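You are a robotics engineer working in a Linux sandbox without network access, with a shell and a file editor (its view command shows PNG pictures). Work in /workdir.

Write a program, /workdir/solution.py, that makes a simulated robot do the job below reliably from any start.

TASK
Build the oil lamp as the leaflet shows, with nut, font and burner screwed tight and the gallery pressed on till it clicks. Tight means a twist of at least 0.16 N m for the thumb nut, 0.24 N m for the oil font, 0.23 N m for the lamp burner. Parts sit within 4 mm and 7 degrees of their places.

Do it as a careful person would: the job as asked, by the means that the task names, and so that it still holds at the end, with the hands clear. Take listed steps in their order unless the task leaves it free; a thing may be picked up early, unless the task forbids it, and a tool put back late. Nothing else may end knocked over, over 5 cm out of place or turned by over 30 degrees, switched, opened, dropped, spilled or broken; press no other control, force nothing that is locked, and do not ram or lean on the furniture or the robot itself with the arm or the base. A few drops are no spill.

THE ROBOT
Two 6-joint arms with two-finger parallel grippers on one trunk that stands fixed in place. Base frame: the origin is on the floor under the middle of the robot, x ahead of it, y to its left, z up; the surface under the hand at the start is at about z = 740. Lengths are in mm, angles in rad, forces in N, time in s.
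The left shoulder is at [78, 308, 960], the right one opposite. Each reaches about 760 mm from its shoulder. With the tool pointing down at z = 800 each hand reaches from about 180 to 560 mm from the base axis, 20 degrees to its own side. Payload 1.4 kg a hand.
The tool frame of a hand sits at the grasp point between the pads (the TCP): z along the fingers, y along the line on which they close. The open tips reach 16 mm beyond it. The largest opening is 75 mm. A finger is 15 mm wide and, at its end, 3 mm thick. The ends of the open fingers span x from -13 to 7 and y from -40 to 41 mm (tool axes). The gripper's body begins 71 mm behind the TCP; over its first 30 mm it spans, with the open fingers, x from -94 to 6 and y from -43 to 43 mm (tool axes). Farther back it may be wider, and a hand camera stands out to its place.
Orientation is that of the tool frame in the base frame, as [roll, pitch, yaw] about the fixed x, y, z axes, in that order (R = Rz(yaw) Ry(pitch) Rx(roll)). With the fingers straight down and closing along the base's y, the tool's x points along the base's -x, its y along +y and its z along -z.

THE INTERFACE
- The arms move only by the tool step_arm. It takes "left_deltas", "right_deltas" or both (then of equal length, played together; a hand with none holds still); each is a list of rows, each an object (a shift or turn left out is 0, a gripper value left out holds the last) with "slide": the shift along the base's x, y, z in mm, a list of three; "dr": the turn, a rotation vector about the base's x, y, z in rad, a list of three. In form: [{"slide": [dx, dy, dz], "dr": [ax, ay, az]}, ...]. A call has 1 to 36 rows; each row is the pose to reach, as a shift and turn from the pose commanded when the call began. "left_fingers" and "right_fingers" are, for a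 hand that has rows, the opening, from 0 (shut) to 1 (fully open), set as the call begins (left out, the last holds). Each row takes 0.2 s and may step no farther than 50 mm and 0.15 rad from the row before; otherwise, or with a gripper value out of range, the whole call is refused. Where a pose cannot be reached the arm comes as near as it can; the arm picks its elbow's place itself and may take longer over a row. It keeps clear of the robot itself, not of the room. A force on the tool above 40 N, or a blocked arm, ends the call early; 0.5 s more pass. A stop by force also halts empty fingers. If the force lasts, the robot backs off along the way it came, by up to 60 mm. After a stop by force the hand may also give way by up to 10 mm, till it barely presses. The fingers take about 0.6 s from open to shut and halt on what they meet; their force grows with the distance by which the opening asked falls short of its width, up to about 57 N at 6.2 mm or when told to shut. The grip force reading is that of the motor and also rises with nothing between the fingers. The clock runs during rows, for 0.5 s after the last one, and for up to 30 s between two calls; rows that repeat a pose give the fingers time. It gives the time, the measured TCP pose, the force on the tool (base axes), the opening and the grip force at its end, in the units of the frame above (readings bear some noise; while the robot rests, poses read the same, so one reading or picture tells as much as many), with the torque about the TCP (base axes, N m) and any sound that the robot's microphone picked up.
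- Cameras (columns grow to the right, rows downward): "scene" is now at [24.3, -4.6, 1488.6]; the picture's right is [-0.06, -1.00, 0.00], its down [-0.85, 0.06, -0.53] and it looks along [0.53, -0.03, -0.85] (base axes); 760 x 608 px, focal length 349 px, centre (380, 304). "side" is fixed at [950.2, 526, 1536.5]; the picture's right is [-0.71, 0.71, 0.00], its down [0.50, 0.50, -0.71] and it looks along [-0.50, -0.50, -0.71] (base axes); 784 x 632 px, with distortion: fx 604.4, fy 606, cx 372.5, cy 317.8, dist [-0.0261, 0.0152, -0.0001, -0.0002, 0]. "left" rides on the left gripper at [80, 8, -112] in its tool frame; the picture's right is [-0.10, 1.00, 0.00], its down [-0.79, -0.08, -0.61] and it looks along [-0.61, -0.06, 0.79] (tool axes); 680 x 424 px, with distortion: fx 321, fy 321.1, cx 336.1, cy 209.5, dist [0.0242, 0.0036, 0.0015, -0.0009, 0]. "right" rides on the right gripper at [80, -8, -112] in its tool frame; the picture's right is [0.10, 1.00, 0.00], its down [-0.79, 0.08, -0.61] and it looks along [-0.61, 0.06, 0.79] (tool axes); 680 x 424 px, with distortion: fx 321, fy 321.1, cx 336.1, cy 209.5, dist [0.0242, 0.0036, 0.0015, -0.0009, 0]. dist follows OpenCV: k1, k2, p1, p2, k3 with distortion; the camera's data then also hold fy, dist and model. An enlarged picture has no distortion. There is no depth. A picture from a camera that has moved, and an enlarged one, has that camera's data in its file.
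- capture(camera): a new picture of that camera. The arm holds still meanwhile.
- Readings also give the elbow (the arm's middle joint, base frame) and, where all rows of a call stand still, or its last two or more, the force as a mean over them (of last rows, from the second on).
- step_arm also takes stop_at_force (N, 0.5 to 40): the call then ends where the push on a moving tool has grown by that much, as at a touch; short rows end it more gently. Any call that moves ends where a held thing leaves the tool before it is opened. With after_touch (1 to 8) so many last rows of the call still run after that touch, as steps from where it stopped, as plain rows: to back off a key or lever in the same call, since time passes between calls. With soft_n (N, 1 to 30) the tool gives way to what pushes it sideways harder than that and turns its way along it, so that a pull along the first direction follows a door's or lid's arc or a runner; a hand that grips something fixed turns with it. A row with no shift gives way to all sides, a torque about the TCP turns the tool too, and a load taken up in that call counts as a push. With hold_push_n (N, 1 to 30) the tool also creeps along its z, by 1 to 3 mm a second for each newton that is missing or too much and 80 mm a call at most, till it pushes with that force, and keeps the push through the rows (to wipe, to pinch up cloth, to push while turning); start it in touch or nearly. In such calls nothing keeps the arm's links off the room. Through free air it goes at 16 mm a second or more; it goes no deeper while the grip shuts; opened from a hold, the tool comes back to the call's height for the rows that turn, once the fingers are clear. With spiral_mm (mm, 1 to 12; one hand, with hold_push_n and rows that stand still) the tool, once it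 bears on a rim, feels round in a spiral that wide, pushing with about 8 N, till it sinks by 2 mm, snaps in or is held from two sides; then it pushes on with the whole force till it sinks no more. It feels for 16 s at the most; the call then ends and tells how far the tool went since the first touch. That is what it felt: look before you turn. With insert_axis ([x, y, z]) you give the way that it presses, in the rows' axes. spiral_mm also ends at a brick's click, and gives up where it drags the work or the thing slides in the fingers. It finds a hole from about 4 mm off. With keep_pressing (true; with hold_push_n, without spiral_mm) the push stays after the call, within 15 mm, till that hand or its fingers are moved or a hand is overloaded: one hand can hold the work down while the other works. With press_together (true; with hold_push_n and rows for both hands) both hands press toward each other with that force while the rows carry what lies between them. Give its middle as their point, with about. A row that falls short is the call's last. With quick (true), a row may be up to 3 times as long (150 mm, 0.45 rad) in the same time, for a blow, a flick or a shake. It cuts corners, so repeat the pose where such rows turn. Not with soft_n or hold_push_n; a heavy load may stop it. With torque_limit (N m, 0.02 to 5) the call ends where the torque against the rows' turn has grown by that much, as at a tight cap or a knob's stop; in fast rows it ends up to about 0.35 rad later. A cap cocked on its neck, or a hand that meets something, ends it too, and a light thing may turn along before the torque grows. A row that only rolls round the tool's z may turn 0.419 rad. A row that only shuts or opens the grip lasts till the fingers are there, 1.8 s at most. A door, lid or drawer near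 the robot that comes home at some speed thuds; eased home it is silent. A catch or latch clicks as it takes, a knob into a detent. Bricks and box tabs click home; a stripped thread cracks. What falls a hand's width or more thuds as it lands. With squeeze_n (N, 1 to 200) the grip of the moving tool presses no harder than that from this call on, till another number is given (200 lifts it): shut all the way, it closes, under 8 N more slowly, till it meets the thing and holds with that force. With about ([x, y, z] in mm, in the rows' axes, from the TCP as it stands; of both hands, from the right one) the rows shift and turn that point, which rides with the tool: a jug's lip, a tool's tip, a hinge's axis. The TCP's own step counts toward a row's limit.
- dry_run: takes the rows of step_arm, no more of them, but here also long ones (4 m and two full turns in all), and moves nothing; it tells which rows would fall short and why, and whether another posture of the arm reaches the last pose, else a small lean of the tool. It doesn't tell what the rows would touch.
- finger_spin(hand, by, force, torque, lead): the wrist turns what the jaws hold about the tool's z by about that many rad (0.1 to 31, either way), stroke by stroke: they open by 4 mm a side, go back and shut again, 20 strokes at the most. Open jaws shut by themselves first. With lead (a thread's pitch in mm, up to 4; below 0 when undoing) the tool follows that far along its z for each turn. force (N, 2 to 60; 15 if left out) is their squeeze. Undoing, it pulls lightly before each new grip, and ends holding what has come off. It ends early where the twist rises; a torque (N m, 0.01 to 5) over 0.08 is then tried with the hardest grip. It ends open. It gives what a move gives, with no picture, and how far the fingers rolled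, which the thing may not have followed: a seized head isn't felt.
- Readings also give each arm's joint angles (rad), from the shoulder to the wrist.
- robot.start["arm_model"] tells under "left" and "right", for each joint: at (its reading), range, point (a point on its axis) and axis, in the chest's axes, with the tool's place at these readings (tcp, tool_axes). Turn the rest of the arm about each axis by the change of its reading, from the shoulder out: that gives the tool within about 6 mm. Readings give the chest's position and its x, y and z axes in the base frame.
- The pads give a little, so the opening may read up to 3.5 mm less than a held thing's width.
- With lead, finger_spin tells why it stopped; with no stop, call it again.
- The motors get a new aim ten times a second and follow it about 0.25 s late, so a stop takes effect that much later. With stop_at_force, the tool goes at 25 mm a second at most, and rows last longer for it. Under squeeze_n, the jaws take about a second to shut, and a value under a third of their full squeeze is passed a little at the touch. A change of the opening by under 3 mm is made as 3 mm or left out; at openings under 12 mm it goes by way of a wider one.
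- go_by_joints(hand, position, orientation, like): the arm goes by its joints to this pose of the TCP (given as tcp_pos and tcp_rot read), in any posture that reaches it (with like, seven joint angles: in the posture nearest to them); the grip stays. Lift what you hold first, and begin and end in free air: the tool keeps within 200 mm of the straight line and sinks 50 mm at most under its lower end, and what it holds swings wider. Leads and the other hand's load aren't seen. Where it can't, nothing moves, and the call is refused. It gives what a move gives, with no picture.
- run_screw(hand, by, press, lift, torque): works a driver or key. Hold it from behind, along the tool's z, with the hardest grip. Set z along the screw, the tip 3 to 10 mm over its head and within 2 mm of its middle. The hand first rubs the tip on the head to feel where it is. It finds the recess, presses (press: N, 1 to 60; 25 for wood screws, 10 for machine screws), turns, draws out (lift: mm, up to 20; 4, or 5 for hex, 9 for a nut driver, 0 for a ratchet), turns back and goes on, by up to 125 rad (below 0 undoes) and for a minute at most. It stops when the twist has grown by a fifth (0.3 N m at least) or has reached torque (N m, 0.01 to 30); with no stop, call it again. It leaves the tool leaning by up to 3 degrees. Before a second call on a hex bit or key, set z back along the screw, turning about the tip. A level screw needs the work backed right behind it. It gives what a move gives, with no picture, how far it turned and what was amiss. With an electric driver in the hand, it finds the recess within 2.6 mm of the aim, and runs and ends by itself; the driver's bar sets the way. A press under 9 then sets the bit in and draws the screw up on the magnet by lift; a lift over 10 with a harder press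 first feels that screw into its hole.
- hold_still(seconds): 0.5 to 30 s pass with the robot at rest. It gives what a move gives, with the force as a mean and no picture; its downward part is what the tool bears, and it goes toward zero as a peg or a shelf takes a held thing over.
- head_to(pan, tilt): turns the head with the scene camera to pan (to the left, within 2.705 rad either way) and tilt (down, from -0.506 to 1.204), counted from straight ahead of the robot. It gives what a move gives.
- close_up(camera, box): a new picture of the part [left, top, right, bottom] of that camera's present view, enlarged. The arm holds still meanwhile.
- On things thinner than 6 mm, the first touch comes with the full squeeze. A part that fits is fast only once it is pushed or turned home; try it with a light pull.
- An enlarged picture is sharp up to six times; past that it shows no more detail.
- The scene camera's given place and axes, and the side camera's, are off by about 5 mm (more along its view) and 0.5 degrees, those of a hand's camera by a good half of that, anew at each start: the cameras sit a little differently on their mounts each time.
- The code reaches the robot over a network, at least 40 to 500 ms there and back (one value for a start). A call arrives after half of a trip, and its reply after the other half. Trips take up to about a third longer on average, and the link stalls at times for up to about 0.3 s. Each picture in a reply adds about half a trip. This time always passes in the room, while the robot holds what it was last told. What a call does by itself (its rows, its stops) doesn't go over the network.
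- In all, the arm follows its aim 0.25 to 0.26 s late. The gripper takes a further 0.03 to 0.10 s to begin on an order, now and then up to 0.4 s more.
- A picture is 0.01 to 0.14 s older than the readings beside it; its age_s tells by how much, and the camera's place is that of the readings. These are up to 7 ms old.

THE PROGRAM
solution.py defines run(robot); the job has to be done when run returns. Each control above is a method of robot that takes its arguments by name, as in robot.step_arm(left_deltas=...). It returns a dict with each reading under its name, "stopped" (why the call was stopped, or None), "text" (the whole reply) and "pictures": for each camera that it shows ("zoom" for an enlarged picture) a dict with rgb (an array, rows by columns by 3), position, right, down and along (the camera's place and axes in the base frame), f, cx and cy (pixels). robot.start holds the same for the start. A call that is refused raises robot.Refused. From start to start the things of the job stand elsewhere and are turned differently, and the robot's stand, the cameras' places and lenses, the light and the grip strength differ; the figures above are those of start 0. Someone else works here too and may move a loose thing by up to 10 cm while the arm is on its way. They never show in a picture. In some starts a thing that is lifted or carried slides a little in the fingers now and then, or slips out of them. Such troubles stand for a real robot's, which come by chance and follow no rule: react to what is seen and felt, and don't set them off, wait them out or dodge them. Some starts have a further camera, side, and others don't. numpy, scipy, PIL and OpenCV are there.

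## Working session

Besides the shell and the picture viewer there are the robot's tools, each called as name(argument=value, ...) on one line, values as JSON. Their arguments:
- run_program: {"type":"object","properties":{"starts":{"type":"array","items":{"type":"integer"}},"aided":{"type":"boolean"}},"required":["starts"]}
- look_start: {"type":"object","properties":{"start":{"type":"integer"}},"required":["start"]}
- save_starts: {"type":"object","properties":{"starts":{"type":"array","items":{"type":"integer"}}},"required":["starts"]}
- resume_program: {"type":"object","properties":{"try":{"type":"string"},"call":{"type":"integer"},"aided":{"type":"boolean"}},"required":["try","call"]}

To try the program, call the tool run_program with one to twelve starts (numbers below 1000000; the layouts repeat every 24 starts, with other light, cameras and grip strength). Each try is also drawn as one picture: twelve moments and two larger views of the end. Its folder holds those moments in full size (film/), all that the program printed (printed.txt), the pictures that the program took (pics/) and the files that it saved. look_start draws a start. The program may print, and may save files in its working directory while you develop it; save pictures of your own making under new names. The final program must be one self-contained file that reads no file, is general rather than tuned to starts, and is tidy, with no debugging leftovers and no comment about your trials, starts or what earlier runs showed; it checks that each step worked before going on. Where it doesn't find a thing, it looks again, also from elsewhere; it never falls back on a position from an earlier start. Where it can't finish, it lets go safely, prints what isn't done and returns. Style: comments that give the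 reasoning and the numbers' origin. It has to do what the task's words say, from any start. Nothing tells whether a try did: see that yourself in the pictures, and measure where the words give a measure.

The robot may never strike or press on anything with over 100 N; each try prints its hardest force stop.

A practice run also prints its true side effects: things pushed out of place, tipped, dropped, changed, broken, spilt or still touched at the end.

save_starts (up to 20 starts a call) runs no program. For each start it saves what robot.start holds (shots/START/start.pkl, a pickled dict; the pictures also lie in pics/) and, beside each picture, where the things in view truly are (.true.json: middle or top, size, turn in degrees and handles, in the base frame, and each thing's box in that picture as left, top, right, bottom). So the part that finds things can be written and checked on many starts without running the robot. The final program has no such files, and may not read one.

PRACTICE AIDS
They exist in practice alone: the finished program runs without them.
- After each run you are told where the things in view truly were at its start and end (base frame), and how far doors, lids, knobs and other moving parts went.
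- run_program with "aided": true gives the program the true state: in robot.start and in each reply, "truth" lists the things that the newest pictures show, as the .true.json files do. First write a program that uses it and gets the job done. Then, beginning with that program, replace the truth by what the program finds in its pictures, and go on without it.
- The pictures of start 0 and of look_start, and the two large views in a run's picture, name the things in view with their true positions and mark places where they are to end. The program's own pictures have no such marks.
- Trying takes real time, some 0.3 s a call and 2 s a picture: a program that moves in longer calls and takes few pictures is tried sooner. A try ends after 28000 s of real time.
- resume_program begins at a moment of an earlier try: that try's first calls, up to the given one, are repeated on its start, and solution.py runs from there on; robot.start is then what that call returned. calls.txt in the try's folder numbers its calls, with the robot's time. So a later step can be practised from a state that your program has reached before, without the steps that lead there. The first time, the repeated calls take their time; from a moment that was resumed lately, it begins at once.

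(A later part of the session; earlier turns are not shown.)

```bash
cd /workdir && cat src/5_finder.py src/6_space.py
```

```text
# ---------------------------------------------------------------------------- looking for things

def tints(view):
    """Log red / green, log blue / green and log brightness of each pixel."""
    L = np.log(cv2.GaussianBlur(view.rgb, (0, 0), 1).astype(np.float32) + 8)
    return np.dstack([L[..., 0] - L[..., 1], L[..., 2] - L[..., 1], L.mean(2)])


def colour_masks(tint):
    """From tints taken against the table's, which rids them of light and colour cast. The bounds
    enclose what the materials measured under many lights. Steel and glass show the table's blue."""
    red, blue, bright = np.moveaxis(tint, 2, 0)
    return {'blue': np.hypot(red, blue) < 0.14,
            'pale': (np.hypot(red - 0.21, blue + 0.2) < 0.17) & (bright > -0.7),
            'dark': (np.hypot(red - 0.12, blue + 0.1) < 0.22) & (bright < -0.3),
            'brass': (blue < -0.35) & (red > 0) & (red < -0.6 * blue),
            'copper': (blue < -0.15) & (red > np.maximum(0.35, -0.7 * blue)),
            'green': (blue < -0.1) & (red < -0.03),
            'wood': (np.hypot(red - 0.38, blue + 0.5) < 0.17) & (bright > -0.4)}


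class Table:
    """The rectangle of the blue table top, as the head sees it."""

    def __init__(self, view):
        xs, ys = np.arange(100, 1200, 5.0), np.arange(-900, 1000, 5.0)
        xy = grid(xs, ys)
        X = apply(inv(view.stated), joined(xy, TABLE))
        tint = view.sample(tints(view), X)
        ahead = (np.abs(xy - [500, 0]) < [150, 350]).all(1)
        tint -= np.median(tint[ahead], 0)
        # Halfway between the table's blue and grey, which lies 0.4 lower on this scale.
        blue = (view.inside(X) & (tint[:, 1] - tint[:, 0] > -0.2)).reshape(len(xs), -1).astype(np.uint8)
        labels = cv2.connectedComponents(cv2.morphologyEx(blue, cv2.MORPH_OPEN, np.ones((5, 5))))[1].ravel()
        top = xy[labels == np.bincount(labels[ahead & (labels > 0)]).argmax()]
        middle, sides, angle = cv2.minAreaRect(top.astype(np.float32))
        quarters = round(angle / 90)
        self.T = pose(rz((angle - 90 * quarters) * DEG), [*middle, TABLE])
        self.half = np.roll(sides, quarters) / 2

    def margin(self, xy):
        """How far points lie within the edges."""
        return (self.half - np.abs((xy - self.T[:2, 3]) @ self.T[:2, :2])).min(-1)

    def points(self, step, margin=0.0):
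        """A grid over the part of it that an arm can reach."""
        xy = grid(*[np.linspace(margin - h, h - margin, int(2 * (h - margin) / step) + 2) for h in self.half])
        xy = xy @ self.T[:2, :2].T + self.T[:2, 3]
        return xy[np.minimum(distance('left', xy), distance('right', xy)) < 800]


def best_shift(view, eye, pieces, T, axes, reaches, maps=None, others=()):
    """Slides a thing from T along two axes of the room, to where it lies best on edges."""
    outline = Outline(view, pieces, inv(eye) @ T, others, most=50)
    if len(outline) < FEWEST_POINTS:
        return 0, T
    step = 2.5 * outline.X[:, 2].mean() / view.f[0]         # the width of a ridge in the edge maps
    shifts = grid(*[np.linspace(-r, r, 2 * int(r / step) + 1) for r in reaches]) @ axes
    score = outline.scan(shifts @ eye[:3, :3], maps)
    return score.max(), shift(shifts[score.argmax()]) @ T


def turns_of(part, fallen):
    """The ways in which a part may be turned: upright, or also in each way that it can lie."""
    if part is PARTS['leaflet']:        # it faces the robot
        return list(rz(np.arange(-0.5, 0.5, TURN_STEP / 2)))
    turns = list(rz(np.arange(0, part.period, TURN_STEP))) if part.period and not part.trim else [rz(0)]
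    if fallen and part.seat:
        for tilt in sorted({part.resting_tilt(k * DEG) for k in range(0, 91 if part.reversible else 181, 2)} - {0}):
            round_about = np.pi if part.reversible else 2 * np.pi
            turns += list(rz(np.arange(0, round_about, TURN_STEP / max(np.sin(tilt), 1e-3))) @ ry(tilt))
    return turns


class Search:
    """Looks in one picture for things whose places are not known."""

    def __init__(self, world, table, view):
        self.world, self.table, self.view = world, table, view
        self.eye = world.eye(view)
        self.back = inv(self.eye)

    @cached_property
    def colours(self):
        xy = self.table.points(15, 30)
        X = apply(self.back, joined(xy, TABLE))
        X = X[self.view.inside(X)]
        X = X[unhidden(X, self.screens())]
        tint = tints(self.view)
        return colour_masks(tint - (np.median(self.view.sample(tint, X), 0) if len(X) else 0))

    def screens(self):
        return [piece for pieces in self.world.screens(self.view).values() for piece in pieces]

    def unexplained(self):
        """The pixels that show neither a known thing nor a hand."""
        mask = np.ones(self.view.size[::-1], np.uint8)
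        for name in set(self.world.local) - {'chimney'}:
            X = apply(self.back @ self.world.pose(name), PARTS[name].skin[:, :3])
            X = X[self.view.inside(X, -20)]
            for uv, depth in zip(np.round(self.view.project(X)).astype(int).tolist(), X[:, 2]):
                cv2.circle(mask, uv, round(0.7 * PARTS[name].spacing * self.view.f[0] / depth), 0, -1)
        return mask

    def painted(self, part):
        return np.any([self.colours[colour] for colour in part.colours], 0)

    def candidates(self, name, fallen, cells, size, free):
        """The likeliest poses of a part within some square cells of the table."""
        part = PARTS[name]
        view = self.view.coarse(part, np.median(apply(self.back, joined(cells, TABLE))[:, 2]))
        paint, free = [cv2.resize(mask, view.size.tolist(), interpolation=cv2.INTER_NEAREST)
                       for mask in (self.painted(part) * free, free)]
        maps = view.edge_maps * (cv2.dilate(paint, np.ones((7, 7))) * free)
        floors = [(xy, TABLE) for xy in cells]
        if fallen and 'base' in self.world.local:
            plate = self.world.pose('base')[:2, 3]
            floors += [(xy, TABLE + 20) for xy in cells if norm(xy - plate) < 70 + size / 2]
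        turns, found = turns_of(part, fallen), []
        for xy, floor in floors:
            span = np.array([-1, 1]) * (size / 2 + part.reach)
            box = grid(xy[0] + span, xy[1] + span, [floor, floor + part.height])
            uv = view.project(apply(self.back, box)).clip(0, view.size).astype(int)
            (left, top), (right, bottom) = uv.min(0), uv.max(0)
            scale = view.f[0] / norm(self.eye[:3, 3] - [*xy, floor])
            if paint[top:bottom, left:right].sum() > 0.2 * (part.radius * scale) ** 2:
                found += [(*best_shift(view, self.eye, part.body, part.lying(R, xy, floor), EYE[:2, :3],
                                       [0.55 * size] * 2, maps), self, floor) for R in turns]
        return found

    def polish(self, name, T, floor):
        """Fits a part that lies on a floor to the edges near it."""
        part, screens = PARTS[name], self.screens()
        free = [2, 3, 4] if abs(T[2, 2]) > 0.999 else [0, 1, 2, 3, 4]
        coarse = self.view.coarse(part, (self.back @ T)[2, 3])
        for view, tolerance in [(coarse, 2.5), (coarse, 1.5)] + [(self.view, t) for t in TOLERANCES[1:]]:
            outline = Outline(view, part.body, self.back @ T, screens)
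            if len(outline) < FEWEST_POINTS:
                break
            _, information, pull = outline.match(tolerance)
            centre = apply(T, part.mass_centre)
            B = np.linalg.solve(twists(T[:3, 3], self.eye[:3, :3]), twists(centre))[:, free]
            damping = np.diag(np.array([100, 100, 100, 0.04, 0.04])[free])      # 0.1 rad and 5 mm a step
            x = np.zeros(6)
            x[free] = np.linalg.solve(B.T @ information @ B + damping, B.T @ pull)
            T = part.lying(rot(x[:3]) @ T[:3, :3], centre[:2] + x[3:5], floor)
        return T

    def turn_trim(self, name, T):
        """Turns a part about its axis till its spokes or its knob lie on edges."""
        part = PARTS[name]

        def fit(angle):
            seen = self.back @ T @ spin(angle)
            outline = Outline(self.view, part.trim, seen, placed(part.body, seen))
            return outline.scan(np.zeros((1, 3)))[0] * min(len(outline), 25) if len(outline) else 0

        return T @ spin(max(np.arange(0, part.period, 3 * DEG), key=fit)) if part.trim else T

    def quality(self, name, T):
        """From 0 to 1: the share of the outline that lies on edges, cut down if little of the
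        part shows or if it has the wrong colour."""
        part, screens, seen = PARTS[name], self.screens(), self.back @ T
        outline = Outline(self.view, part.body, seen, screens)
        X, normal = apply(seen, part.skin[:, :3]), part.skin[:, 3:] @ seen[:3, :3].T
        X = (X + 0.2 * normal)[(unit(X) * normal).sum(1) < -0.3]
        X = X[unhidden(X, placed(part.pieces, seen))]
        shown = self.view.inside(X) & unhidden(X, screens)
        if len(outline) < FEWEST_POINTS or not shown.any():
            return 0
        painted = self.view.sample(self.painted(part), X[shown]).mean()
        return outline.match(1.3)[0] * min(1, painted / 0.7) * min(1, shown.mean() / 0.6)


def find(world, table, views, names, fallen=False, near=None, least=0.5):
    """Looks for things on the table, all over it or within 150 mm of a point, and enters those
    that it finds in the world. Gives their qualities."""
    searches = [Search(world, table, view) for view in views]
    # Within a cell this size, a thing is seen from nearly the same side.
    size = 0.13 * (searches[0].eye[2, 3] - TABLE)
    cells = table.points(size, size / 2)
    if near is not None:
        cells = cells[norm(cells - near[:2]) < 150 + size / 2]
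    X = joined(cells, TABLE + 20)
    off_centre = np.array([np.abs(s.view.project(apply(s.back, X)) / s.view.size - 0.5).max(1) for s in searches])
    shares = [cells[(off_centre.argmin(0) == k) & (off_centre[k] < 0.5)] for k in range(len(searches))]
    found = {}
    # A small outline can fit a detail of a large thing, so large things have the first claim.
    for small in (False, True):
        masks, shortlist = [search.unexplained() for search in searches], []
        for name in [name for name in names if (PARTS[name].reach < 20) == small]:
            rough = [candidate for search, share, mask in zip(searches, shares, masks) if len(share)
                     for candidate in search.candidates(name, fallen, share, size, mask)]
            kept = []
            for score, T, search, floor in sorted(rough, key=lambda candidate: -candidate[0]):
                if score < 0.15 or len(kept) == (12 if fallen else 4):
                    break
                if all(norm(T[:3, 3] - U[:3, 3]) > 10 or T[:3, 2] @ U[:3, 2] < 0.9 for U in kept):
                    kept.append(T)
                    T = search.polish(name, T, floor)
                    shortlist.append((search.quality(name, T), name, T, search))
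        shortlist.sort(key=lambda entry: -entry[0] * PARTS[entry[1]].reach ** 0.3)
        for quality, name, T, search in shortlist:
            if name not in found and quality > least and search.quality(name, T) > least:
                found[name] = quality, search
                flat = abs(T[2, 2]) > 0.999
                world.put(name, search.turn_trim(name, T), turn=0.1, tilt=0 if flat else 0.1)
                world.stray(name, 15, 0.2 if flat else 2)
    for search in searches:
        world.observe(search.view, [name for name in found if found[name][1] is search])
    return {name: quality for name, (quality, _) in found.items()}


# ---------------------------------------------------------------------------- room to move

def finger_balls():
    """Balls (x, y, z, radius) that fill a finger whose pad lies at y = 0."""
    balls = []
    for z in (14.2, 9, 4, -2, -9, -17, -26, -36, -47, -58):
        r = np.interp(z, *FINGER_SECTIONS[:, :2].T) / 2
        back = np.interp(z, [-50, -30, -18, 0, 16], [-90, -45, -30, -15, -5])       # with its slide
        balls += [(x, r, z, r) for x in np.linspace(back + r, 7 - r, int((7 - back) / max(5, 1.7 * r)) + 1)]
    return np.array(balls)


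FINGER_BALLS = finger_balls()
# The palm, the wrist's motor and the bar that carries the camera.
BODY_BALLS = np.vstack([grid(np.linspace(-81, -7, 6), np.linspace(-30, 30, 5), [-84], [15]),
                        grid([-44], [0], [-115, -140, -166], [34]),
                        [(x, 0, -105 - 0.17 * x, 11) for x in range(0, 80, 15)]])
# The upper arm, the forearm and the wrist, as shares of the way from one joint to the next.
ARM_JOINT = np.array([1] * 4 + [2] * 5 + [3] * 2)
ARM_SHARE = np.array([0, 0.25, 0.5, 0.75, 0, 0.2, 0.4, 0.6, 0.8, 0, 0.5])[:, None]
SWING = np.array([550, 450, 400, 260, 200, 130])        # about the mm that the hand sweeps per rad
PARKED = np.array([0, -0.3, 1.6, 0.7, 0, 0])            # high up, and out of the head's sight


def moved(T, balls):
    return joined(balls[..., :3] @ np.swapaxes(T[..., :3, :3], -1, -2) + T[..., None, :3, 3], balls[..., 3])


def hand_balls(world, hand, width):
    finger = FINGER_BALLS + [0, width / 2, 0, 0]
    camera = joined(world.mount[hand][:3, 3] + [7, 0, -10], 21)
    return np.vstack([finger, finger * [1, -1, 1, 1], BODY_BALLS, camera])


def part_balls(name, T):
    return moved(T, joined(PARTS[name].skin[:, :3], 1))


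def arm_balls(joints):
    return joined(joints[..., ARM_JOINT, :] * (1 - ARM_SHARE) + joints[..., ARM_JOINT + 1, :] * ARM_SHARE, 40)


def trunk_gaps(balls):
    """To the robot's shelf, its arms' pedestals and its mast. It stays 29 mm away from them by
    itself, and would cut short a move that comes nearer."""
    x, y, z, r = np.moveaxis(np.abs(balls), -1, 0)
    shelf = np.sqrt((x - 150).clip(0) ** 2 + (y - 430).clip(0) ** 2 + (z - 830).clip(0) ** 2)
    pedestal = np.hypot((np.hypot(x - 60, y - 300) - 55).clip(0), (z - 1010).clip(0))
    return np.minimum(np.minimum(shelf, pedestal), np.hypot(x, y) - 40) - r - 29


def part_gaps(part, T, balls, far, pieces=None):
    """For each row of balls, its least gap to a part at T; gaps over far don't matter."""
    pieces, gaps = pieces or part.pieces, np.full(balls.shape[:-1], float(far))
    x, y, z = apply(T, part.middle)
    span = part.reach + far + balls[..., 3]
    near = (np.abs(balls[..., 0] - x) < span) & (np.abs(balls[..., 1] - y) < span) & (balls[..., 2] - z < span)
    if near.any():
        X = balls[near]
        gaps[near] = np.min([shape.gap(apply(inv(T @ P), X[:, :3])) for shape, P in pieces], 0) - X[:, 3]
    return gaps.min(-1)


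class Space:
    """What one arm has to keep clear of, but for the things or the arm named in skip."""

    def __init__(self, world, table, hand, skip=()):
        self.world, self.table, self.hand = world, table, hand
        self.foot, self.error = world.foot(hand), world.joint_error(hand, world.q[hand])[0]
        self.things = {name: world.pose(name) for name in world.local
                       if name not in skip and world.parent[name] != hand}
        self.other_arm, other = None, OTHER[hand]
        if other not in skip:
            rough_hand = np.array([(-5, 0, -10, 55), (-45, 0, -70, 70), (-44, 0, -150, 45), (75, 0, -118, 45)])
            self.other_arm = np.vstack([moved(world.pose(other), rough_hand),
                                        arm_balls(linkage(other, world.q[other])[1]) + [0, 0, 0, 15]])

    def readings(self, tools):
        return inverse(self.hand, inv(self.foot) @ tools) - self.error

    def clearance(self, readings, balls, far, grazing=False):
        """The least gap to anything in each posture, for the arm and these balls on its tool.
        When grazing, the table counts only if more than the very fingertips touch it."""
        q = readings.reshape(-1, 6)
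        tools, joints, _ = linkage(self.hand, q + self.error)
        balls_now = np.concatenate([moved(self.foot @ tools, balls), moved(self.foot, arm_balls(joints))], 1)
        z, r = balls_now[..., 2] - TABLE, balls_now[..., 3]
        gaps = np.where((z - 1.3 * r).min(1) > -2.5, far, -1) if grazing else (z - r).min(1)
        # A railing with tall posts runs 45 mm beyond the table's right edge. On the left there
        # is only another table, of which nothing is known.
        across = (balls_now[..., :2] - self.table.T[:2, 3]) @ self.table.T[:2, 1]
        gaps = np.minimum(gaps, (self.table.half[1] + np.minimum(25 + across, 80 - across) - r).min(1))
        low, high = balls_now.min(1)[:, :3] - 40, balls_now.max(1)[:, :3] + 40
        for name, T in self.things.items():
            middle = apply(T, PARTS[name].middle)
            near = norm(middle - middle.clip(low, high)) < PARTS[name].reach + far
            if near.any():
                gaps[near] = np.minimum(gaps[near], part_gaps(PARTS[name], T, balls_now[near], far))
        if self.other_arm is not None:
            few = balls_now[:, ::-3]
            apart = cdist(few[..., :3].reshape(-1, 3), self.other_arm[:, :3]) - self.other_arm[:, 3]
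            gaps = np.minimum(gaps, (apart.min(1).reshape(len(q), -1) - few[..., 3]).min(1))
        gaps[trunk_gaps(moved(forward(self.hand, q), balls[::-2])).min(1) < 0] = -1
        return gaps.clip(None, far).reshape(readings.shape[:-1])

    def room(self, tools, balls, far=6):
        """The least gap along each of some short moves: tools holds their steps as its first
        axis. Moves that can't be reached get -1."""
        readings = self.readings(tools)
        gaps = np.where(in_range(readings).all(0), far, -1.0)
        for step in readings:
            still_free = gaps > 0
            if still_free.any():
                gaps[still_free] = np.minimum(gaps[still_free], self.clearance(step[still_free], balls, far, True))
        return gaps

    def merit(self, tools, balls, heights):
        """Of coming down on each of the tool poses through some heights: for a wide gap, a
        straight wrist and an elbow that has reach to spare."""
        paths = np.array([up(height) @ tools for height in heights])
        gaps, q = self.room(paths, balls), self.readings(paths)
        strain = 2 * norm(q[0, ..., 4:]) + 10 * (CRANK + 0.6 - q[..., 2].min(0)).clip(0)
        return np.where(gaps > 0.5, gaps - strain, -np.inf)

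    def route(self, goal, balls, margin):
        """Postures that lead to the goal in straight joint moves, or None. It is the shortest
        way over some poses above and behind both ends, whose legs are checked as they come up."""
        ends = np.array([self.world.q[self.hand], goal])
        rng, nodes = np.random.default_rng(0), [ends]
        for q in ends:
            rise, back, tip = grid([0, 40, 90, 150, 260], [0, 70, 160], [0, 0.4]).T
            tools = shift(np.outer(back, -rz(q[0])[:, 0])) @ up(rise) @ forward(self.hand, q)
            tools[:, :3, :3] = rz(q[0]) @ ry(-tip) @ rz(-q[0]) @ tools[:, :3, :3]
            nodes += [inverse(self.hand, tools[1:]), q + rng.normal(0, 70, (12, 6)) / SWING,
                      [np.r_[q[0], PARKED[1:]]]]
        nodes = np.vstack(nodes + [PARKED])
        gaps = self.clearance(nodes, balls, margin)
        nodes = np.vstack([ends, nodes[2:][in_range(nodes[2:]) & (gaps[2:] > 0.7 * margin)]])

        def free(a, b):
            q = np.linspace(a, b, int(np.abs((b - a) * SWING).sum() / 16) + 3)
            # An end may lie nearer to something; the full margin is due 200 mm from it.
            due = gaps[:2] - 1.5 + np.abs((q[:, None] - ends) * SWING).sum(2) * margin / 200
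            due = due.min(1).clip(None, 0.7 * margin)
            return all((self.clearance(q[k::3], balls, margin) >= due[k::3]).all() for k in range(3))

        cost, checked = cdist(nodes * SWING, nodes * SWING) + 40, set()
        for _ in range(250):
            before = dijkstra(cost, indices=1, return_predecessors=True)[1]
            if before[0] < 0:
                break
            path = [0]
            while path[-1] != 1:
                path.append(before[path[-1]])
            for leg in zip(path, path[1:]):
                if leg not in checked and not free(*nodes[list(leg)]):
                    cost[leg] = cost[leg[::-1]] = np.inf
                    break
                checked.add(leg)
            else:
                return nodes[path[1:]]
        return None

    def viewpoints(self, point, distances, elevations, margin):
        """Postures from which the hand's camera sees a point above its fingers, each with its
        (azimuth from the point, distance, elevation, roll)."""
        choices = grid(np.arange(-np.pi, np.pi, 0.2), distances, elevations, [0, 0.7, -0.7, 1.4, -1.4])
        azimuth, far, elevation, roll = choices.T
        sight = lean(azimuth + np.pi, np.pi / 2 - elevation)
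        R = sight @ rz(roll) @ ry(0.33)         # the fingertips show 0.56 rad off the tool's z
        q = self.readings(pose(R, point - far[:, None] * sight[..., 2] - R @ self.world.mount[self.hand][:3, 3]))
        good = in_range(q, 0.12) & (np.abs(q[:, 0]) < 1.7)
        if good.any():
            good[good] = self.clearance(q[good], hand_balls(self.world, self.hand, 75), margin) >= margin
        return q[good], choices[good]
```

```bash
cd /workdir && cat src/7_rig.py dev/h.py dev/e23.py solution.py
```

```text
# ---------------------------------------------------------------------------- moving and looking

FRICTION_LAG = 0.003        # rad by which a joint stops short of its command


def stated_pose(reply, hand):
    return pose(Rotation.from_euler('xyz', reply[hand + '_tcp_rot']).as_matrix(), reply[hand + '_tcp_pos'])


def between(A, B, steps):
    """The poses of a straight move from A to B, without A."""
    return [nudge(A, difference(B, A) * (k + 1) / steps) for k in range(steps)]


def steps_for(A, B, mm, rad):
    x = difference(B, A)
    return int(max(norm(x[3:]) / mm, norm(x[:3]) / rad)) + 1


class Rig:
    """The robot's controls, in terms of true poses."""

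    def __init__(self, robot):
        self.robot = robot
        self.lens = {camera: View.of(camera, robot.start['pictures'][camera]) for camera in ('scene', *SIDE)}
        self.command = {hand: stated_pose(robot.start, hand) for hand in SIDE}
        self.world = World({hand: inv(self.command[hand]) @ self.lens[hand].stated for hand in SIDE})
        self.table = None
        self.bias = {hand: np.zeros(6) for hand in SIDE}
        self.clicked = False
        self.note(robot.start)

    def note(self, reply):
        self.reply = reply
        for hand in SIDE:
            self.world.move_arm(hand, inverse(hand, stated_pose(reply, hand)))
            self.world.width[hand] = reply[hand + '_grip_width']

    def call(self, control, **arguments):
        try:
            reply = getattr(self.robot, control)(**arguments)
        except self.robot.Refused as refusal:
            raise Trouble(f'{control} was refused: {refusal}') from refusal
        self.clicked |= any('heard' in line and ('snap' in line or 'click' in line)
                            for line in reply.get('text', '').splitlines())
        if 'left_tcp_pos' in reply:
            self.note(reply)
        return reply

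    def held(self, hand):
        return next(iter(self.world.borne_by(hand)), None)

    def balls(self, hand, opening=0):
        load = [part_balls(name, self.world.local[name]) for name in self.world.borne_by(hand)]
        return np.vstack(load + [hand_balls(self.world, hand, max(opening, self.world.width[hand]))])

    def space(self, hand, skip=()):
        return Space(self.world, self.table, hand, skip)

    def take_over(self, hand):
        """Rows count from the robot's last command, which isn't known after a stop. A move by
        the joints to where the hand is makes it known again."""
        self.command[hand] = stated_pose(self.reply, hand)
        self.bias[hand] = np.zeros(6)
        self.call('go_by_joints', hand=hand, position=list(self.reply[hand + '_tcp_pos']),
                  orientation=list(self.reply[hand + '_tcp_rot']), like=list(self.reply[hand + '_joint angles']))

    def send(self, hand, poses, opening=None, **options):
        """Commands tool poses as the robot reads them. Gives True if the torque limit ended it."""
        rows = []
        for A, B in zip([self.command[hand], *poses], poses):
            rows += between(A, B, steps_for(A, B, 49, 0.148))
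        if opening is not None:
            options[hand + '_fingers'] = float(np.clip(opening / 75, 0, 1))
        for first in range(0, len(rows), 36):
            chunk = rows[first:first + 36]
            deltas = [difference(T, self.command[hand]).tolist() for T in chunk]
            reply = self.call('step_arm', **{hand + '_deltas': [{'dr': x[:3], 'slide': x[3:]} for x in deltas]},
                              **options)
            self.command[hand] = chunk[-1]
            stop = reply['stopped'] or ('it was out of reach' if 'out of reach' in reply['text'] else None)
            if stop:
                self.take_over(hand)
                if 'torque grew' in stop:
                    return True
                if 'left the tool' in stop and self.held(hand):
                    self.world.forget(self.held(hand))
                raise Trouble(f'the {hand} arm stopped: {stop}')
        return False

    def aim(self, hand, q, before, push):
        """The command that brings the soft joints to q, against friction and the load's weight,
        and makes the fingertips push down with so many N."""
        torques = joint_torques(hand, q, [0, 0, -push], [1, 0, 12]) - self.world.load_torques(hand, q)
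        lag = FRICTION_LAG * np.clip((q - before) / 0.0008, -1, 1)
        return (q + self.bias[hand] + lag + torques / STIFFNESS).clip(LOWEST + 0.01, HIGHEST - 0.01)

    def follow(self, hand, path, push=0.0, **options):
        """Leads the joints through some readings, one a row."""
        steps = zip(path, [self.world.q[hand], *path], np.broadcast_to(push, len(path)))
        return self.send(hand, [forward(hand, self.aim(hand, *step)) for step in steps], **options)

    def sweep(self, hand, postures, pace=50, **options):
        """Straight joint moves that ease in and out, at up to pace mm a row."""
        path = []
        for a, b in zip([self.world.q[hand], *postures], postures):
            tools = forward(hand, np.linspace(a, b, 9))
            count = sum(max(norm(x[3:]) / pace, norm(x[:3]) / 0.15) for x in map(difference, tools[1:], tools))
            t = np.linspace(0, 1, int(1.3 * count) + 2)[1:, None]
            path += list(a + (b - a) * (t + 3 * t ** 2 - 2 * t ** 3) / 2)
        self.follow(hand, path, **options)

    def travel(self, hand, goal, opening=None, margin=24):
        """Goes round all obstacles to a posture; with a load, at half the pace."""
        space, balls = self.space(hand), self.balls(hand, opening or 0)
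        path = space.route(goal, balls, margin)
        if path is None:
            path = space.route(goal, balls, margin / 3)
        if path is None:
            raise Trouble(f'the {hand} arm finds no way')
        self.sweep(hand, path, 25 if self.held(hand) else 50, opening=opening)

    def park(self, hand):
        if np.abs(self.world.q[hand] - PARKED).max() > 0.05:
            self.travel(hand, PARKED)

    def reading_for(self, hand, T):
        q = self.world.reading_for(hand, T)
        if not in_range(q, 0.01):
            raise Trouble(f'the {hand} arm falls short')
        return q

    def glide(self, hand, T, pace=15, **options):
        """Moves the tool straight to a true pose, at so many mm a row."""
        A, B = forward(hand, self.world.q[hand]), forward(hand, self.reading_for(hand, T))
        self.follow(hand, inverse(hand, np.array(between(A, B, steps_for(A, B, pace, 0.08)))), **options)

    def settle(self, hand, T, point, within, tries=6):
        """Brings a point of the tool to where it is in the pose T. Each call ends a few mrad
        off at random, so it tries again, and learns what the misses have in common."""
        for _ in range(tries):
            miss = norm((apply(T, point) - apply(self.world.pose(hand), point)) * [1, 1, 0.6])
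            if miss < within:
                return
            goal = self.reading_for(hand, T)
            self.glide(hand, T)
            gain = 0.5 if miss < 4 else 0.25
            self.bias[hand] = (self.bias[hand] + gain * (goal - self.world.q[hand])).clip(-0.025, 0.025)

    def fingers(self, hand, opening, squeeze=200):
        """Opens or shuts the grip where the hand is, and ends any push of the arm."""
        self.follow(hand, [self.world.q[hand]] * 3, opening=opening, squeeze_n=squeeze)

    def back_off(self, hand):
        """Draws an empty hand away from what it is near, along the freest of some lines."""
        tool = self.world.pose(hand)
        back, top = -tool[:3, 2], EYE[2, :3]
        ways = unit(np.array([back + 0.3 * top, back, top, back * [1, 1, 0] + 0.1 * top, tool[:3, 0]]))
        steps = np.array([4, 9, 15, 22, 30, 40, 50])
        readings = self.space(hand).readings(shift(steps[:, None, None] * ways) @ tool)
        gaps = self.space(hand).clearance(readings, self.balls(hand), 12)
        merit = np.where(in_range(readings), gaps + 4 * gaps.clip(None, 2), -20).sum(0) - np.arange(len(ways))
        best = merit.argmax()
        reached = steps[np.cumprod(in_range(readings[:, best])) > 0]
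        if len(reached):
            self.glide(hand, shift(reached[-1] * ways[best]) @ tool)

    def picture(self, camera, point=None, radius=None):
        """The camera's whole view, or so many mm round a point enlarged."""
        if point is None:
            view = View.of(camera, self.call('capture', camera=camera)['pictures'][camera])
        else:
            lens = self.lens[camera]
            X = apply(inv(self.world.eye(lens)), point)
            half = lens.size * np.clip(radius * lens.f[0] / max(X[2], 1) / lens.size[1], 1 / 12, 1 / 2)
            middle = lens.project(X).clip(half, lens.size - half)
            box = np.r_[middle - half, middle + half].tolist()
            view = View.of(camera, self.call('close_up', camera=camera, box=box)['pictures']['zoom'])
        if camera in SIDE:
            self.world.move_arm(camera, inverse(camera, view.stated @ inv(self.world.mount[camera])))
        return view

    def look(self, camera, point=None, radius=None):
        return self.world.observe(self.picture(camera, point, radius))


"""offline helpers for the new code (lamp.py)"""
import os; os.environ['OPENBLAS_NUM_THREADS']='1'
import sys,json,glob,pickle,time; sys.path.insert(0,'/workdir')
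from lamp import *
from PIL import Image
np.set_printoptions(precision=2,suppress=True,linewidth=170); cv2.setNumThreads(1)
NAME={'lamp base':'base','foot dome':'dome','black ring':'black ring','lamp stem':'stem','brass ring':'brass ring','glass bead':'bead','brass cup':'cup','shade holder':'holder','round wick':'wick','flame spreader':'spreader','glass chimney':'chimney','lamp shade':'shade','shade crown':'crown','thumb nut':'nut','oil font':'font','lamp burner':'burner'}
def loadpic(f):
    p=json.load(open(f[:-4]+'.json')); p['rgb']=np.array(Image.open(f).convert('RGB')); return p
def save(name,ims,cols,w=None,h=None):
    w=w or max(i.shape[1] for i in ims); h=h or max(i.shape[0] for i in ims); o=Image.new('RGB',(w*cols,h*((len(ims)+cols-1)//cols)))
    for k,i in enumerate(ims):
        s=min(w/i.shape[1],h/i.shape[0]); o.paste(Image.fromarray(i).resize((int(i.shape[1]*s),int(i.shape[0]*s)),Image.LANCZOS),((k%cols)*w,(k//cols)*h))
    o.save('/workdir/pics/'+name+'.png')
def layout(st):
    t=[]
    for f in glob.glob(f'/workdir/shots/{st%24}/pics/*.true.json'): x=json.load(open(f)); t+=x if isinstance(x,list) else x['things']
    return {NAME[x['name']]:pose(rz(x['yaw']*DEG),[*x['centre'][:2],740]) for x in t}
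def overlay(W,v,names=None,label=None):
    im=v.rgb.copy()
    for n,(o,J) in W.outlines(v,list(W.local) if names is None else names,300).items():
        for u in o.uv: cv2.circle(im,tuple(np.round(u*16).astype(int).tolist()),9,(255,0,0),-1,cv2.LINE_AA,4)
    if label: cv2.putText(im,label,(4,16),0,0.6,(255,255,0),2)
    return im
MOUNT={'left':pose(rot([-0.4965,-0.5475,1.602]),[80.05,7.7,-111.1]),'right':pose(rot([-0.5338,-0.4842,1.4154]),[80.1,-7.7,-111.0])}
def survey(st):
    fs=sorted(glob.glob(f'/workdir/runs/024_start{st}/pics/0[01]*.png')); fs=[f for f in fs if '000_' not in f and ('scene' in f or 'zoom' in f)]
    W=World(MOUNT)
    for h in SIDE: W.move_arm(h,np.array([0.9*SIDE[h],-0.1,1.8,1.3,0,0])); W.width[h]=75
    return W,[View.of('scene',loadpic(f)) for f in fs]
from h import *
ims=[]
for st in map(int,sys.argv[1:]):
    W,V=survey(st); t0=time.process_time(); tb=Table(V[0])
    f=find(W,tb,V[:1],['leaflet'],least=0.3); f|=find(W,tb,V[1:],[n for n in PARTS if n!='leaflet'],least=0.2); L=layout(st)
    E=np.array([W.pose(n)[:2,3]-L[n][:2,3] for n in f if n in L])
    print(st,f'{time.process_time()-t0:.0f}s','missing',[n for n in PARTS if n not in f],'low',{n:round(float(q),2) for n,q in f.items() if q<0.75},'WRONG',{n:(W.pose(n)[:2,3]-L[n][:2,3]) for n in f if n in L and norm(W.pose(n)[:2,3]-L[n][:2,3])>25},
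      'yaw',[round(((yaw_of(W.pose(n))-yaw_of(L[n])+PARTS[n].period/2)%PARTS[n].period-PARTS[n].period/2)/DEG) for n in ('base','holder','burner') if n in f],E.mean(0),E.std(0),W.error['scene'][:3]/DEG,W.error['scene'][3:])
    ims.append(overlay(W,V[0])[60:450,60:660])
save('a'+sys.argv[1],ims,3)
import os; os.environ['OPENBLAS_NUM_THREADS']='1'
import sys; sys.path.insert(0,'/workdir/dev')
from job import *
def run(robot):
    G=Rig(robot); W=G.W
    try:
        for h in SIDE: G.park(h,False)
        G.call('head_to',pan=0.,tilt=1.0)
        G.pic('scene',tag='whole'); p=G.views[-1]['pic']; G.lens['scene'].update({k:v for k,v in p.items() if k!='rgb'})
        for x in (330,640):
            for y in (-450,-150,150,450): G.pic('scene',[x,y,750],210,tag='tile')
        for n,T in truth({'truth':G.truth.values()}).items(): W.put(n,T,[0,0,0.01*(n=='base'),.3,.3,0])
        for h in SIDE: G.calibrate(h,4); G.park(h,False)
        G.send('left',[G.cmd['left']]*5,fingers=0); print(G.r['left_grasp_force'],G.r['left_grip_width'])
    finally: G.dump()
```

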